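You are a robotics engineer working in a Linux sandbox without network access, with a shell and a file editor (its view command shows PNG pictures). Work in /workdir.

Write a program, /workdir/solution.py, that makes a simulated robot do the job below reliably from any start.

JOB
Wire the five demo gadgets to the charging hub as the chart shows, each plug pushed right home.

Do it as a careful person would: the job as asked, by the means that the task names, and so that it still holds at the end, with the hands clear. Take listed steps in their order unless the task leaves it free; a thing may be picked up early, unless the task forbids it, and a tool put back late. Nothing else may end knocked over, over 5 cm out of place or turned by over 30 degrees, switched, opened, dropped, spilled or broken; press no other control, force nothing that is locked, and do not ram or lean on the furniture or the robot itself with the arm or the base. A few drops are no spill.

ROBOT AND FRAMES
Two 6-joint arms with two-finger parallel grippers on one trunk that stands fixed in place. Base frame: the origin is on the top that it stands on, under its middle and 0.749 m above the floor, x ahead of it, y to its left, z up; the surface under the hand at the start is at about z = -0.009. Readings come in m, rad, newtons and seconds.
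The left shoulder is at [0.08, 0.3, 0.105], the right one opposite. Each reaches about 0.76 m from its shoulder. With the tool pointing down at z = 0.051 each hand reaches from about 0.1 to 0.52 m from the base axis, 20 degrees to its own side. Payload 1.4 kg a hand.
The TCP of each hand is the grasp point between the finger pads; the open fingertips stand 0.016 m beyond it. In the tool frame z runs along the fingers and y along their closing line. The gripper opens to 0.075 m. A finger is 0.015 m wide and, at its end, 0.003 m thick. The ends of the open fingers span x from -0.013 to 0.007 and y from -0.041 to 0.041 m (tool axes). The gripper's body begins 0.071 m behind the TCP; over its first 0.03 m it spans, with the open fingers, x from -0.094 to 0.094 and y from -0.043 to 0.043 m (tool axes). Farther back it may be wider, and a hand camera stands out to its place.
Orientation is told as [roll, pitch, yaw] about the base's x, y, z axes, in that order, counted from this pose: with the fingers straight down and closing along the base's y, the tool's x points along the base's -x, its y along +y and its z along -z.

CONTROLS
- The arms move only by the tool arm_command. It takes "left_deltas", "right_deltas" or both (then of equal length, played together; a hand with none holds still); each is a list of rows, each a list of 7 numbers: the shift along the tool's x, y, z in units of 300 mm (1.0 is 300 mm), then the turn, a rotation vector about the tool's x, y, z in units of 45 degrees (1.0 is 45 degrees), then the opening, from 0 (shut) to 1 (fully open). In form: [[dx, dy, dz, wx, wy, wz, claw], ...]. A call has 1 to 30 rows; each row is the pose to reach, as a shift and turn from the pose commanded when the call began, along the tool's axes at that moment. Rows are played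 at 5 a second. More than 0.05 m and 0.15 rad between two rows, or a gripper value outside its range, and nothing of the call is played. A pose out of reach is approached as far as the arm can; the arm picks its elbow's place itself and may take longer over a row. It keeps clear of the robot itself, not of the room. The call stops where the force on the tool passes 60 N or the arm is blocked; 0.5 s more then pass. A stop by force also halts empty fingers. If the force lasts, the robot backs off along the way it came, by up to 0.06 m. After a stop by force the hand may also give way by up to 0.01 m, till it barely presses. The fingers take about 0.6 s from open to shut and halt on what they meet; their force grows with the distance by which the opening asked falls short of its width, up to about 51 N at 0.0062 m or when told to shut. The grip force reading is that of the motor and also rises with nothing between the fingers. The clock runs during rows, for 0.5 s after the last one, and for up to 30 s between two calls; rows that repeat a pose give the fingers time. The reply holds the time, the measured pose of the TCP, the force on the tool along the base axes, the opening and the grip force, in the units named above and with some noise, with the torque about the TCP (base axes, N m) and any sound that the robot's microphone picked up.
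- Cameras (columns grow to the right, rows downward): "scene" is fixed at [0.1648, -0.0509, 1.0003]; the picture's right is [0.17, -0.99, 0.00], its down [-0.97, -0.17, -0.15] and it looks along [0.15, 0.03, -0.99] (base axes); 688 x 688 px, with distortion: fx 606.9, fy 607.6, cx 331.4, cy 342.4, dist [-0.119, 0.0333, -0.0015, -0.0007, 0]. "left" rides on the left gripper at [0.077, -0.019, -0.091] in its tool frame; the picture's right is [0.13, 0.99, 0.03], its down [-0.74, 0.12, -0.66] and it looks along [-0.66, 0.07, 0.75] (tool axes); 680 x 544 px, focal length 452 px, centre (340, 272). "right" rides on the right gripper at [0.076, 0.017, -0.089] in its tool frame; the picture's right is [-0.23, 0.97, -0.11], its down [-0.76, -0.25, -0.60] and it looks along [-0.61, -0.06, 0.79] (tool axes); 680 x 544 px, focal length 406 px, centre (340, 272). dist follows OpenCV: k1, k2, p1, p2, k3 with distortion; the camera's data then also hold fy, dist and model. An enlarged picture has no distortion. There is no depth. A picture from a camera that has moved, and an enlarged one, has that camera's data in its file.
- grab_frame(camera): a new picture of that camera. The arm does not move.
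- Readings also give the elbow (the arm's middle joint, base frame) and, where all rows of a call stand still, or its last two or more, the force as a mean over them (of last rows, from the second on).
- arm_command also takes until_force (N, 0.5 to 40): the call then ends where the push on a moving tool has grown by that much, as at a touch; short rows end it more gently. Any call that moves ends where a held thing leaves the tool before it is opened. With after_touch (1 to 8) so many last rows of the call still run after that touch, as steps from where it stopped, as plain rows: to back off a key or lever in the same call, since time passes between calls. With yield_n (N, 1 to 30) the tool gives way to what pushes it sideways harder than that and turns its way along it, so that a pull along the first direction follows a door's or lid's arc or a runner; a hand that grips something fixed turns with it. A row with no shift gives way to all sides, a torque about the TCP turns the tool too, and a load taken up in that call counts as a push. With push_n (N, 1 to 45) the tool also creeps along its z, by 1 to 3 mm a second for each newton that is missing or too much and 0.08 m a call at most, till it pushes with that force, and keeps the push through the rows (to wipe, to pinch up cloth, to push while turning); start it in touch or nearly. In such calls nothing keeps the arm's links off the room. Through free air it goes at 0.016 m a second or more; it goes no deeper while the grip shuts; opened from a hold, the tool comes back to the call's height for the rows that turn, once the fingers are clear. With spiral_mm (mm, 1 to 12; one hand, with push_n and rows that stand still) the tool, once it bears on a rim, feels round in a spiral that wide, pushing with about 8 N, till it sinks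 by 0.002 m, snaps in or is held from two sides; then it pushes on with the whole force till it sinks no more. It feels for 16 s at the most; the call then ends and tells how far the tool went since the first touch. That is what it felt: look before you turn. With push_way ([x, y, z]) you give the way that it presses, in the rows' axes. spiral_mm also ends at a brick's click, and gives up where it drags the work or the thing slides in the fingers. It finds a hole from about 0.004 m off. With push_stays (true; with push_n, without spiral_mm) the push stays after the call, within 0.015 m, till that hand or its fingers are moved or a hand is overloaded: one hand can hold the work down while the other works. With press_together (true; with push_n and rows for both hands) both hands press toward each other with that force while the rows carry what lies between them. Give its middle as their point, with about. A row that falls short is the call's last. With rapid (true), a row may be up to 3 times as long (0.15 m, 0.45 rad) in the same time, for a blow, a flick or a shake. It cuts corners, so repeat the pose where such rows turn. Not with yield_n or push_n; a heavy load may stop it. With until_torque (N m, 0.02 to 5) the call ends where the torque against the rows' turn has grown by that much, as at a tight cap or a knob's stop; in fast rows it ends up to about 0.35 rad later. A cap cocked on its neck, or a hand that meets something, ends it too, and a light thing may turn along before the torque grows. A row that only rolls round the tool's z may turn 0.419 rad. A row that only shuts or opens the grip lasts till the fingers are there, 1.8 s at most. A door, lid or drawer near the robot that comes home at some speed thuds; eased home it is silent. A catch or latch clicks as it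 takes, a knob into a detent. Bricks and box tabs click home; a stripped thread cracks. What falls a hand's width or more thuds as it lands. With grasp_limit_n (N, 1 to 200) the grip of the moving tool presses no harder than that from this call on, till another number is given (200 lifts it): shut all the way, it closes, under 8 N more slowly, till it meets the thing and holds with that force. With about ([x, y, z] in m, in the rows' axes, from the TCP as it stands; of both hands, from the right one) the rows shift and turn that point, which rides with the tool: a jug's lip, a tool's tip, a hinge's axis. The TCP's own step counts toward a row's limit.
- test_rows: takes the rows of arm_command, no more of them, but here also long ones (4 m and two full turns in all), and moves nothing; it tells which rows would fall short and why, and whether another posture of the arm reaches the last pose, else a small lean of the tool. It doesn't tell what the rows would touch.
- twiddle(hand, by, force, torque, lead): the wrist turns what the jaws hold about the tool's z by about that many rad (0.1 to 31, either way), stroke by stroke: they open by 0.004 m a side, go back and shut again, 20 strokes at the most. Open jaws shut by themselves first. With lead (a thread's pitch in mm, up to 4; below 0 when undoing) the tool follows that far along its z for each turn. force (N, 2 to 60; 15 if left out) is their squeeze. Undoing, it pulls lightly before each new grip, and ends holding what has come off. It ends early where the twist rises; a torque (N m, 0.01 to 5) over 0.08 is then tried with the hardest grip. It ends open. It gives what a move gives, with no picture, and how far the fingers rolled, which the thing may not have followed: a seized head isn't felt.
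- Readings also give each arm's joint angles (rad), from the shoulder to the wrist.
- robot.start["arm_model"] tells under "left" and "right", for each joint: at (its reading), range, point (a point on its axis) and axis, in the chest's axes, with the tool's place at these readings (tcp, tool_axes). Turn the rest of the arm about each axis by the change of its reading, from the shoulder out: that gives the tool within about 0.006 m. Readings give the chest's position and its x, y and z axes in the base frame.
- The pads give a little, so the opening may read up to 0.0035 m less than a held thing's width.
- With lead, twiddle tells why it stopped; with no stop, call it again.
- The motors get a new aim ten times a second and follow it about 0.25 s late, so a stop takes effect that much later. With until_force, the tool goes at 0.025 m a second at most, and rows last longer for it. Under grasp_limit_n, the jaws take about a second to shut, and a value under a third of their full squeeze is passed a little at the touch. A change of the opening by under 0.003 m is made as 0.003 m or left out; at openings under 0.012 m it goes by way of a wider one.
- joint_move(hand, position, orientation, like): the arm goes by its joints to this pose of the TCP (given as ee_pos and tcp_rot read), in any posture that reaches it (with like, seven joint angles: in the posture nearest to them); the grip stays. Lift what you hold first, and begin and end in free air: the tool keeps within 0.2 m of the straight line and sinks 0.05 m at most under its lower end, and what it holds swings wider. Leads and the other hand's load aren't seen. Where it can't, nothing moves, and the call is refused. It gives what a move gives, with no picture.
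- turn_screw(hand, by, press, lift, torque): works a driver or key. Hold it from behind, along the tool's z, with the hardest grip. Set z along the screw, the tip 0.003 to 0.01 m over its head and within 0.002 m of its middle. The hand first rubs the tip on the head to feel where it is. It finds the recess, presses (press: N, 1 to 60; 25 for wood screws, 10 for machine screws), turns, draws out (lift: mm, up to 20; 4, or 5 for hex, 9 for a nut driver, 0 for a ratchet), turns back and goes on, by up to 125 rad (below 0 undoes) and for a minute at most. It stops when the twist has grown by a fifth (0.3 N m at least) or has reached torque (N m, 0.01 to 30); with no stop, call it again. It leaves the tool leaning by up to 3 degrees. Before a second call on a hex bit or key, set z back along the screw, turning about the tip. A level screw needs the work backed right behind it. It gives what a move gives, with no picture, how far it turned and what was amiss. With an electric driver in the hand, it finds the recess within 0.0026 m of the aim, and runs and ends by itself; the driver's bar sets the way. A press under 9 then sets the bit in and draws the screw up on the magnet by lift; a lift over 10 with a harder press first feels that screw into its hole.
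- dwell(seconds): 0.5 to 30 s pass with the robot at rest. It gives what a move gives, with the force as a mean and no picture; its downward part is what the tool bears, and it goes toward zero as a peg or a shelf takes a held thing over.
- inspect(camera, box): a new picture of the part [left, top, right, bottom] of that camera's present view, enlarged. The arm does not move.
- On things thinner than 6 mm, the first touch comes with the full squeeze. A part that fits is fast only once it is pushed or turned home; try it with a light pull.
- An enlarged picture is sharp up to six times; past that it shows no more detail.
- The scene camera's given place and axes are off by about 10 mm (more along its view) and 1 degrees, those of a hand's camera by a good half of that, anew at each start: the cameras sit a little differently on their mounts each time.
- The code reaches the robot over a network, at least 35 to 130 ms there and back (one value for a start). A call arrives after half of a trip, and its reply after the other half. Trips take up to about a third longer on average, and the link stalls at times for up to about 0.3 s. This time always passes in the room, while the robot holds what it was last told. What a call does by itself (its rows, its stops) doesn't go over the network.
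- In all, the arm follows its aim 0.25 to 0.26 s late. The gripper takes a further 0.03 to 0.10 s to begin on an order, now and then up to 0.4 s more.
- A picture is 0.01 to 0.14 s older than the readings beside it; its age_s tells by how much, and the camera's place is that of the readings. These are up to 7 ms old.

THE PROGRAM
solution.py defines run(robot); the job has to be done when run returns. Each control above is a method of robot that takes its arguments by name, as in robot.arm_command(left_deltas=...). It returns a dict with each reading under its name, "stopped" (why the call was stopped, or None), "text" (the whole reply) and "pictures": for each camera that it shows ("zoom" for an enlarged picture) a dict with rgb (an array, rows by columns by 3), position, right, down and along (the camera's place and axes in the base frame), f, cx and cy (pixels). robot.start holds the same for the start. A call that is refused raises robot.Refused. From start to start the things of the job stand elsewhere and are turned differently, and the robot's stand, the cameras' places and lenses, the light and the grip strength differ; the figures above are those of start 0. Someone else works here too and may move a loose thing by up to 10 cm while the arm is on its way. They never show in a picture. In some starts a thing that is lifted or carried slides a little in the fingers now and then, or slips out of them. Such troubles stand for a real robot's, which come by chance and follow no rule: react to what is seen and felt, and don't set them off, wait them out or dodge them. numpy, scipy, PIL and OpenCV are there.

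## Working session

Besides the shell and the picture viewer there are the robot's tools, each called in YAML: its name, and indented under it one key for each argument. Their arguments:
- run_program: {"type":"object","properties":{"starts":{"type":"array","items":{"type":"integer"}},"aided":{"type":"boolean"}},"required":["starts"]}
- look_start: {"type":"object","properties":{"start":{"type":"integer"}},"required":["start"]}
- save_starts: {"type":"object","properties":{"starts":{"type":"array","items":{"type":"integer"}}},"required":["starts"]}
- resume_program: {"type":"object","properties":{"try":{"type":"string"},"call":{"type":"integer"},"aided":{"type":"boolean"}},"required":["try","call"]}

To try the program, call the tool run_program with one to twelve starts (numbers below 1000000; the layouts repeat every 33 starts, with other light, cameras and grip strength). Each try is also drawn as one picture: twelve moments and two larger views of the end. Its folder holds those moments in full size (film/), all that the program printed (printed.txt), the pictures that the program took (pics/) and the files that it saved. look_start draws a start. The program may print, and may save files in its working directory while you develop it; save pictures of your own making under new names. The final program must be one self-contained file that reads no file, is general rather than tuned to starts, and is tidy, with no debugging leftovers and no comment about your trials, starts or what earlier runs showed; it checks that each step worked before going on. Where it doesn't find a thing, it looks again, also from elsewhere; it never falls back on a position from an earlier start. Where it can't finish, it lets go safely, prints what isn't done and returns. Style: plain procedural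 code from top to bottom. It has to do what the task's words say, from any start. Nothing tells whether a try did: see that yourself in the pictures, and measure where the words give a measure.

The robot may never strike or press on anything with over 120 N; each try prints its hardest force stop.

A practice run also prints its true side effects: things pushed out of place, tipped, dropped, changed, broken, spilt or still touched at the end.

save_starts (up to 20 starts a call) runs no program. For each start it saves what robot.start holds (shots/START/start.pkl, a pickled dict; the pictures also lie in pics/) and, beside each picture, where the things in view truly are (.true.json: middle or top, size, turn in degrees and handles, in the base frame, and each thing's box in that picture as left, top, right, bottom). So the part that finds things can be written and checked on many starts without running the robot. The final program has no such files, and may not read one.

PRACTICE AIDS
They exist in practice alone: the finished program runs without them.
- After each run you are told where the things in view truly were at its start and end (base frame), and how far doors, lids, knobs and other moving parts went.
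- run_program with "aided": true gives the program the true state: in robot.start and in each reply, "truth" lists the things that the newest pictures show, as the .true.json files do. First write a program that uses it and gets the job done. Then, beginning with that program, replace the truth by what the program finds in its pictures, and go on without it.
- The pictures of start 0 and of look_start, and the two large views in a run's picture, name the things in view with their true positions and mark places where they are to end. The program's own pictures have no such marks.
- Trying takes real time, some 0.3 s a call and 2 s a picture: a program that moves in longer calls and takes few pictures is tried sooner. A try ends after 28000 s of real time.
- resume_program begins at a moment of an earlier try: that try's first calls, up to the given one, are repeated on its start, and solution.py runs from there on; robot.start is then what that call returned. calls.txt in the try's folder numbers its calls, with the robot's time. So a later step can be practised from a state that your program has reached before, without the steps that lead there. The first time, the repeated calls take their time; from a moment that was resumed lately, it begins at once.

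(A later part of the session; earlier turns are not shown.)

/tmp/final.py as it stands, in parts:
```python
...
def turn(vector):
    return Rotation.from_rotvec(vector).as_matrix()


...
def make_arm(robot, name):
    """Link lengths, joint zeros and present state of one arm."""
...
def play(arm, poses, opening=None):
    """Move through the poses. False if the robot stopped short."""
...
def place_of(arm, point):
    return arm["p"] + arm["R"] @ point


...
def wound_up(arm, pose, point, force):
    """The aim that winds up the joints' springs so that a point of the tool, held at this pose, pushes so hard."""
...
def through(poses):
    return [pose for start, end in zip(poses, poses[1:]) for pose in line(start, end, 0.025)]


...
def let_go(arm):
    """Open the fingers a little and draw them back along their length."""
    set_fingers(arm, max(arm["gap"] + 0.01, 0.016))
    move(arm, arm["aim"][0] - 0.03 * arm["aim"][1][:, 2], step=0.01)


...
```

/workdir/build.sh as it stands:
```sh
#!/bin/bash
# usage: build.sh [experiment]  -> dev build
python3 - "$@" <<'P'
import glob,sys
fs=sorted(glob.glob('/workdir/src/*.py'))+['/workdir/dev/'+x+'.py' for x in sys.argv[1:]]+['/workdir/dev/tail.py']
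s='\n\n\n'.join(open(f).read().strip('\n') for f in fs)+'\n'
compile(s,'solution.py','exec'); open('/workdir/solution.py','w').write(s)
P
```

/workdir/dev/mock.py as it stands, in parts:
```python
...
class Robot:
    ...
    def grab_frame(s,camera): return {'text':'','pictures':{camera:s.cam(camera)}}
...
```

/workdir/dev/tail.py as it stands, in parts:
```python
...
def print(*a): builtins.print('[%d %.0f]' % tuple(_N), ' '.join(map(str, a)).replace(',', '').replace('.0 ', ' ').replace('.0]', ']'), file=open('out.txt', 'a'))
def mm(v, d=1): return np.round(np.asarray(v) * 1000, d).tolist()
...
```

resume_program:
  try: "050_start90"
  call: 660
  aided: true

```text
start 90: the program ran to its end; ended at 768 s after 1 calls; force stops 0; side effects: cd purple lead a is still touched; cd green lead is still touched; picture: runs/056_start90/film.png
truly, at the start (base frame, m): yellow lead middle [0.219, 0.049, -0.007]; yellow large plug middle [0.268, 0.207, -0.005], turned -20.0 degrees; yellow round plug middle [0.206, -0.111, -0.004], turned 168.0 degrees; red lead middle [0.12, 0.013, -0.007]; red large plug middle [0.193, 0.147, -0.005], turned -45.0 degrees; red small plug middle [0.172, -0.121, -0.005], turned -133.0 degrees; green lead middle [0.345, -0.004, -0.006]; green large plug middle [0.427, 0.145, -0.005], turned -28.0 degrees; green round plug middle [0.268, -0.157, -0.003], turned 153.0 degrees; blue lead middle [0.292, -0.105, -0.006]; blue large plug middle [0.366, 0.048, -0.002], turned -24.0 degrees; blue small plug middle [0.213, -0.256, -0.005], turned 153.0 degrees; purple lead middle [0.361, 0.054, -0.006]; purple large plug middle [0.374, 0.224, -0.005], turned -5.0 degrees; purple small plug middle [0.345, -0.116,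 -0.005], turned 172.0 degrees; camera module middle [0.309, -0.436, 0.005], turned -102.0 degrees
truly, at the end (base frame, m): yellow lead middle [0.22, 0.049, -0.007]; yellow large plug middle [0.267, 0.207, -0.005], turned -19.0 degrees; yellow round plug middle [0.206, -0.111, -0.004], turned 167.0 degrees; red lead middle [0.12, 0.013, -0.007]; red large plug middle [0.193, 0.147, -0.005], turned -45.0 degrees; red small plug middle [0.172, -0.121, -0.005], turned -133.0 degrees; green lead middle [0.353, -0.043, 0.011]; green large plug middle [0.367, -0.014, 0.009], turned -103.0 degrees; green round plug middle [0.405, -0.128, 0.057], turned -101.0 degrees; blue lead middle [0.335, -0.036, 0.022]; blue large plug middle [0.359, -0.053, 0.009], turned -103.0 degrees; blue small plug middle [0.424, -0.026, 0.057], turned 79.0 degrees; purple lead middle [0.281, -0.162, 0.015]; purple large plug middle [0.345, -0.093, 0.009], turned -100.0 degrees; purple small plug middle [0.382, -0.23, 0.056], turned -101.0 degrees; wiring chart middle [0.623, 0.011, 0.21], turned -103.0 degrees
['right_ee_pos: [0.3408, -0.1008, 0.0155]', 'right_tcp_rot: [-0.03, -0.55, -0.146]', 'right_contact_force: [-5.0, -0.3, 1.3]', 'right_gripper_width: 0.014', 'right_finger_force: 60.1']
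[('purple large plug', [0.345, -0.093, 0.009], -100.0, 91, [0.005, 0.013])]
```

resume_program:
  try: "050_start90"
  call: 661
  aided: true

```text
start 90: the program ran to its end; ended at 771 s after 1 calls; force stops 0; side effects: cd purple lead a is still touched; cd green lead is still touched; picture: runs/057_start90/film.png
truly, at the start (base frame, m): yellow lead middle [0.219, 0.049, -0.007]; yellow large plug middle [0.268, 0.207, -0.005], turned -20.0 degrees; yellow round plug middle [0.206, -0.111, -0.004], turned 168.0 degrees; red lead middle [0.12, 0.013, -0.007]; red large plug middle [0.193, 0.147, -0.005], turned -45.0 degrees; red small plug middle [0.172, -0.121, -0.005], turned -133.0 degrees; green lead middle [0.345, -0.004, -0.006]; green large plug middle [0.427, 0.145, -0.005], turned -28.0 degrees; green round plug middle [0.268, -0.157, -0.003], turned 153.0 degrees; blue lead middle [0.292, -0.105, -0.006]; blue large plug middle [0.366, 0.048, -0.002], turned -24.0 degrees; blue small plug middle [0.213, -0.256, -0.005], turned 153.0 degrees; purple lead middle [0.361, 0.054, -0.006]; purple large plug middle [0.374, 0.224, -0.005], turned -5.0 degrees; purple small plug middle [0.345, -0.116, -0.005], turned 172.0 degrees; camera module middle [0.309, -0.436, 0.005], turned -102.0 degrees
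truly, at the end (base frame, m): yellow lead middle [0.22, 0.049, -0.007]; yellow large plug middle [0.267, 0.207, -0.005], turned -19.0 degrees; yellow round plug middle [0.206, -0.111, -0.004], turned 167.0 degrees; red lead middle [0.12, 0.013, -0.007]; red large plug middle [0.193, 0.147, -0.005], turned -45.0 degrees; red small plug middle [0.172, -0.121, -0.005], turned -133.0 degrees; green lead middle [0.354, -0.043, 0.012]; green large plug middle [0.367, -0.014, 0.009], turned -103.0 degrees; green round plug middle [0.405, -0.128, 0.057], turned -101.0 degrees; blue lead middle [0.335, -0.036, 0.022]; blue large plug middle [0.359, -0.053, 0.009], turned -103.0 degrees; blue small plug middle [0.424, -0.026, 0.057], turned 79.0 degrees; purple lead middle [0.283, -0.162, 0.015]; purple large plug middle [0.349, -0.094, 0.009], turned -101.0 degrees; purple small plug middle [0.382, -0.23, 0.056], turned -101.0 degrees; wiring chart middle [0.623, 0.011, 0.21], turned -103.0 degrees
['right_ee_pos: [0.3472, -0.0999, 0.0162]', 'right_tcp_rot: [-0.012, -0.569, -0.169]', 'right_contact_force: [-16.8, 1.7, -4.2]', 'right_gripper_width: 0.014', 'right_finger_force: 60.1']
[('purple large plug', [0.349, -0.094, 0.009], -101.0, 91, [0.005, 0.013])]
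```

```bash
cd /workdir && cat > solution.py <<'E'
def run(robot):
    print([k for k in robot.start if not k.startswith(("left", "right"))])
    print([l[:90] for l in robot.start["text"].splitlines() if not l.startswith("left")])
    r = robot.grab_frame(camera="right")
    print([(t["name"], t["centre"], t["yaw"], t["tilt"], t["foot_top_z"]) for t in r.get("truth") or [] if "purple large" in t["name"]])
E
```

```text
(no output)
```

resume_program:
  try: "050_start90"
  call: 662
  aided: true

```text
start 90: the program ran to its end; ended at 772 s after 1 calls; force stops 0; side effects: cd purple lead a is still touched; cd green lead is still touched; picture: runs/058_start90/film.png
truly, at the start (base frame, m): yellow lead middle [0.219, 0.049, -0.007]; yellow large plug middle [0.268, 0.207, -0.005], turned -20.0 degrees; yellow round plug middle [0.206, -0.111, -0.004], turned 168.0 degrees; red lead middle [0.12, 0.013, -0.007]; red large plug middle [0.193, 0.147, -0.005], turned -45.0 degrees; red small plug middle [0.172, -0.121, -0.005], turned -133.0 degrees; green lead middle [0.345, -0.004, -0.006]; green large plug middle [0.427, 0.145, -0.005], turned -28.0 degrees; green round plug middle [0.268, -0.157, -0.003], turned 153.0 degrees; blue lead middle [0.292, -0.105, -0.006]; blue large plug middle [0.366, 0.048, -0.002], turned -24.0 degrees; blue small plug middle [0.213, -0.256, -0.005], turned 153.0 degrees; purple lead middle [0.361, 0.054, -0.006]; purple large plug middle [0.374, 0.224, -0.005], turned -5.0 degrees; purple small plug middle [0.345, -0.116, -0.005], turned 172.0 degrees; camera module middle [0.309, -0.436, 0.005], turned -102.0 degrees
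truly, at the end (base frame, m): yellow lead middle [0.22, 0.049, -0.007]; yellow large plug middle [0.267, 0.207, -0.005], turned -19.0 degrees; yellow round plug middle [0.206, -0.111, -0.004], turned 167.0 degrees; red lead middle [0.12, 0.013, -0.007]; red large plug middle [0.193, 0.147, -0.005], turned -45.0 degrees; red small plug middle [0.172, -0.121, -0.005], turned -133.0 degrees; green lead middle [0.354, -0.043, 0.012]; green large plug middle [0.367, -0.014, 0.009], turned -103.0 degrees; green round plug middle [0.405, -0.128, 0.057], turned -101.0 degrees; blue lead middle [0.335, -0.036, 0.022]; blue large plug middle [0.359, -0.053, 0.009], turned -103.0 degrees; blue small plug middle [0.424, -0.026, 0.057], turned 79.0 degrees; purple lead middle [0.283, -0.162, 0.015]; purple large plug middle [0.349, -0.094, 0.009], turned -100.0 degrees; purple small plug middle [0.382, -0.23, 0.056], turned -101.0 degrees; wiring chart middle [0.623, 0.011, 0.21], turned -103.0 degrees
['stopped', 'text', 't', 'chest position', 'chest axes', 'heard', 'truth', 'pictures', 'arm_model']
['t: 771.9', 'right_ee_pos: [0.345, -0.1013, 0.0153]', 'right_tcp_rot: [-0.024, -0.557, -0.153]', 'right_contact_force: [-6.1, -0.1, 2.5]', 'right_torque: [-0.01, -0.17, -0.09]', 'right_gripper_width: 0.014', 'right_finger_force: 60.1', 'right_joint angles: [0.728, 0.176, 0.0, 2.112, 0.496, 2.007, 0.808]', 'right_elbow: [0.1089, -0.2561, 0.3652]', "right joints allow a turn about the tool's z of: [1.222, -2.967]", 'chest position: [-0.0001, 0.0, 0.105]', 'chest axes: [[1.0, 0.0, 0.0], [0.0, 1.0, 0.0], [0.0, 0.0, 1.0]]', 'heard: snap']
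[('purple large plug', [0.349, -0.094, 0.009], -100.0, 91, [0.005, 0.013])]
```

```bash
cd /workdir && cat > dev/e50.py <<'E'
def run(robot):
    arm = make_arm(robot, "right"); arm["opening"] = 0
    axes = turn(UP * -11.5 * DEG); inward, left, _ = axes.T
    rest = arm["p"].copy(), arm["R"].copy(); tip = rest[1].T @ (0.025 * inward - 0.008 * UP); t0 = place_of(arm, tip)
    def push(*efforts):
        aims = []
        for ahead, aside, nod, yaw in efforts:
            R = turn(-left * nod * DEG + UP * yaw * DEG) @ rest[1]
            aims.append(wound_up(arm, (t0 - R @ tip, R), tip, (ahead - 2) * inward + aside * left))
        play(arm, through([arm["aim"]] + aims))
        robot.grab_frame(camera="right"); t = robot.truth["purple large plug"]
        builtins.print(efforts[-2:], mm((arm["aim"][0] - rest[0]) @ axes), mm((place_of(arm, tip) - t0) @ axes), arm["force"], t["centre"], t["yaw"], t["tilt"], arm["heard"])
    push((10, 0, 0, 0), (24, 0, 0, 0), (24, 0, 0, 0))
    push((30, 0, 0, 0), (35, 0, 0, 0), (35, 0, 0, 0))
    push((24, 0, 0, 5), (24, 0, 0, 5))
    push((24, 0, 0, -5), (24, 0, 0, -5))
    push((24, 0, 0, 10), (24, 0, 0, 10))
    push((24, 0, 0, -10), (24, 0, 0, -10))
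    push((24, 8, 0, 0), (24, 8, 0, 0))
    push((24, -8, 0, 0), (24, -8, 0, 0))
    push((24, 0, 6, 0), (24, 0, 6, 0))
    push((24, 0, -6, 0), (24, 0, -6, 0))
    push((24, 0, 0, 0), (10, 0, 0, 0), (2, 0, 0, 0))
    let_go(arm)
E
./build.sh e50 && echo built
```

```text
built
```

resume_program:
  try: "050_start90"
  call: 662
  aided: true

```text
start 90: the program ran to its end; ended at 772 s after 0 calls; force stops 0; side effects: cd purple lead a is still touched; cd green lead is still touched; picture: runs/059_start90/film.png
truly, at the start (base frame, m): yellow lead middle [0.219, 0.049, -0.007]; yellow large plug middle [0.268, 0.207, -0.005], turned -20.0 degrees; yellow round plug middle [0.206, -0.111, -0.004], turned 168.0 degrees; red lead middle [0.12, 0.013, -0.007]; red large plug middle [0.193, 0.147, -0.005], turned -45.0 degrees; red small plug middle [0.172, -0.121, -0.005], turned -133.0 degrees; green lead middle [0.345, -0.004, -0.006]; green large plug middle [0.427, 0.145, -0.005], turned -28.0 degrees; green round plug middle [0.268, -0.157, -0.003], turned 153.0 degrees; blue lead middle [0.292, -0.105, -0.006]; blue large plug middle [0.366, 0.048, -0.002], turned -24.0 degrees; blue small plug middle [0.213, -0.256, -0.005], turned 153.0 degrees; purple lead middle [0.361, 0.054, -0.006]; purple large plug middle [0.374, 0.224, -0.005], turned -5.0 degrees; purple small plug middle [0.345, -0.116, -0.005], turned 172.0 degrees; camera module middle [0.309, -0.436, 0.005], turned -102.0 degrees
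truly, at the end (base frame, m): yellow lead middle [0.22, 0.049, -0.007]; yellow large plug middle [0.267, 0.207, -0.005], turned -19.0 degrees; yellow round plug middle [0.206, -0.111, -0.004], turned 167.0 degrees; red lead middle [0.12, 0.013, -0.007]; red large plug middle [0.193, 0.147, -0.005], turned -45.0 degrees; red small plug middle [0.172, -0.121, -0.005], turned -133.0 degrees; green lead middle [0.354, -0.043, 0.012]; green large plug middle [0.367, -0.014, 0.009], turned -103.0 degrees; green round plug middle [0.405, -0.128, 0.057], turned -101.0 degrees; blue lead middle [0.335, -0.036, 0.022]; blue large plug middle [0.359, -0.053, 0.009], turned -103.0 degrees; blue small plug middle [0.424, -0.026, 0.057], turned 79.0 degrees; purple lead middle [0.283, -0.162, 0.015]; purple large plug middle [0.349, -0.094, 0.009], turned -100.0 degrees; purple small plug middle [0.382, -0.23, 0.056], turned -101.0 degrees; wiring chart middle [0.623, 0.011, 0.21], turned -103.0 degrees
= 0
  File "solution.py", line 129, in make_arm
    arm["camera"] = moved(robot.start["pictures"][name], inverse(arm["aim"]))
                          ~~~~~~~~~~~~~~~~~~~~~~~^^^^^^
KeyError: 'right'
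```

```bash
cd /workdir && sed -i 's|^    arm = make_arm(robot, "right"); arm\["opening"\] = 0|    robot.start = dict(robot.start, pictures=robot.grab_frame(camera="right")["pictures"])\n&|' dev/e50.py && ./build.sh e50 && head -4 dev/e50.py
```

```text
def run(robot):
    robot.start = dict(robot.start, pictures=robot.grab_frame(camera="right")["pictures"])
    arm = make_arm(robot, "right"); arm["opening"] = 0
    axes = turn(UP * -11.5 * DEG); inward, left, _ = axes.T
```

resume_program:
  try: "050_start90"
  call: 662
  aided: true

```text
start 90: the program ran to its end; ended at 792 s after 25 calls; force stops 0; side effects: none; picture: runs/060_start90/film.png
truly, at the start (base frame, m): yellow lead middle [0.219, 0.049, -0.007]; yellow large plug middle [0.268, 0.207, -0.005], turned -20.0 degrees; yellow round plug middle [0.206, -0.111, -0.004], turned 168.0 degrees; red lead middle [0.12, 0.013, -0.007]; red large plug middle [0.193, 0.147, -0.005], turned -45.0 degrees; red small plug middle [0.172, -0.121, -0.005], turned -133.0 degrees; green lead middle [0.345, -0.004, -0.006]; green large plug middle [0.427, 0.145, -0.005], turned -28.0 degrees; green round plug middle [0.268, -0.157, -0.003], turned 153.0 degrees; blue lead middle [0.292, -0.105, -0.006]; blue large plug middle [0.366, 0.048, -0.002], turned -24.0 degrees; blue small plug middle [0.213, -0.256, -0.005], turned 153.0 degrees; purple lead middle [0.361, 0.054, -0.006]; purple large plug middle [0.374, 0.224, -0.005], turned -5.0 degrees; purple small plug middle [0.345, -0.116, -0.005], turned 172.0 degrees; camera module middle [0.309, -0.436, 0.005], turned -102.0 degrees
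truly, at the end (base frame, m): yellow lead middle [0.22, 0.049, -0.007]; yellow large plug middle [0.267, 0.207, -0.005], turned -19.0 degrees; yellow round plug middle [0.206, -0.111, -0.004], turned 167.0 degrees; red lead middle [0.12, 0.013, -0.007]; red large plug middle [0.193, 0.147, -0.005], turned -45.0 degrees; red small plug middle [0.172, -0.121, -0.005], turned -133.0 degrees; green lead middle [0.355, -0.042, 0.011]; green large plug middle [0.367, -0.014, 0.009], turned -101.0 degrees; green round plug middle [0.405, -0.128, 0.057], turned -101.0 degrees; blue lead middle [0.335, -0.036, 0.022]; blue large plug middle [0.359, -0.053, 0.009], turned -103.0 degrees; blue small plug middle [0.424, -0.026, 0.057], turned 79.0 degrees; purple lead middle [0.283, -0.163, 0.015]; purple large plug middle [0.35, -0.094, 0.009], turned -100.0 degrees; purple small plug middle [0.382, -0.23, 0.056], turned -101.0 degrees; wiring chart middle [0.623, 0.011, 0.21], turned -103.0 degrees
((24, 0, 0, 0), (24, 0, 0, 0)) [100.5, 12.0, 69.9] [4.6, 1.8, 1.5] [-24.2   4.5  -0.5] [0.35, -0.094, 0.009] -100.0 91 heard: snap
((35, 0, 0, 0), (35, 0, 0, 0)) [-0.7, 1.0, 1.5] [-0.9, 1.2, 0.8] [-0.2 -0.9 -1.2] [0.35, -0.094, 0.01] -101.0 88 heard: snap
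((24, 0, 0, 5), (24, 0, 0, 5)) [101.0, 8.9, 72.1] [4.3, 2.4, 1.7] [-22.4   5.    1.6] [0.35, -0.095, 0.009] -98.0 91 heard: snap
((24, 0, 0, -5), (24, 0, 0, -5)) [100.5, 15.1, 67.8] [4.8, 1.6, 1.8] [-22.8   0.1  -1. ] [0.35, -0.094, 0.009] -103.0 91 heard: snap
((24, 0, 0, 10), (24, 0, 0, 10)) [102.1, 5.8, 74.4] [5.0, 3.6, 2.0] [-22.3   6.3   0.3] [0.35, -0.095, 0.009] -96.0 91 heard: snap
((24, 0, 0, -10), (24, 0, 0, -10)) [101.1, 18.1, 65.8] [5.1, 0.9, 2.4] [-25.5  -0.9  -0.1] [0.35, -0.093, 0.009] -106.0 90 heard: snap
((24, 8, 0, 0), (24, 8, 0, 0)) [107.2, 62.1, 102.2] [4.4, 3.8, 2.2] [-22.9  -2.1   1.7] [0.35, -0.095, 0.009] -99.0 90 heard: snap
((24, -8, 0, 0), (24, -8, 0, 0)) [88.2, -39.5, 48.0] [7.3, 0.2, 2.3] [-22.   10.5   2.4] [0.35, -0.095, 0.009] -99.0 91 heard: snap
((24, 0, 6, 0), (24, 0, 6, 0)) [87.9, 8.3, 65.9] [5.3, 2.0, 1.6] [-19.7   3.9   2.2] [0.35, -0.094, 0.008] -100.0 94 heard: snap
((24, 0, -6, 0), (24, 0, -6, 0)) [112.9, 15.4, 71.7] [5.7, 2.1, 2.3] [-27.3   3.4  -1.3] [0.35, -0.095, 0.01] -99.0 88 heard: snap
((10, 0, 0, 0), (2, 0, 0, 0)) [-0.0, 0.0, 0.0] [1.7, 0.2, 0.4] [-2.4 -1.1  0.1] [0.35, -0.094, 0.009] -100.0 91 heard: snap
```

```bash
cd /workdir && ls && cat final.sh build.sh && wc -l src/*.py && ls runs | tail -30
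```

```text
build.sh
dev
final.sh
lg.sh
pics
runs
shots
solution.py
src
start0
tmp
v.sh
#!/bin/bash
# final build: src without the DEV lines
python3 - "$@" <<'P'
import glob,sys
s='\n\n\n'.join(open(f).read().strip('\n') for f in sorted(glob.glob('/workdir/src/*.py')))+'\n'
s=''.join(l for l in s.splitlines(True) if not l.rstrip().endswith('# DEV'))
compile(s,'solution.py','exec'); open(sys.argv[1] if sys.argv[1:] else '/workdir/solution.py','w').write(s)
P
#!/bin/bash
# usage: build.sh [experiment]  -> dev build
python3 - "$@" <<'P'
import glob,sys
fs=sorted(glob.glob('/workdir/src/*.py'))+['/workdir/dev/'+x+'.py' for x in sys.argv[1:]]+['/workdir/dev/tail.py']
s='\n\n\n'.join(open(f).read().strip('\n') for f in fs)+'\n'
compile(s,'solution.py','exec'); open('/workdir/solution.py','w').write(s)
P
   105 src/a_head.py
   145 src/b_arm.py
    95 src/c_cam.py
   181 src/d_scene.py
   142 src/e_rig.py
   131 src/f_hand.py
    65 src/g_chart.py
   150 src/h_motion.py
    70 src/h_true.py
   164 src/i_survey.py
   407 src/j_plan.py
   445 src/k_act.py
    70 src/l_run.py
  2170 total
049_start56
049_start59
049_start62
049_start63
049_start64
049_start71
049_start73
049_start98
050_start104
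050_start66
050_start67
050_start68
050_start77
050_start80
050_start83
050_start84
050_start90
050_start91
050_start93
050_start94
051_start91
052_start91
053_start91
054_start91
055_start91
056_start90
057_start90
058_start90
059_start90
060_start90
```

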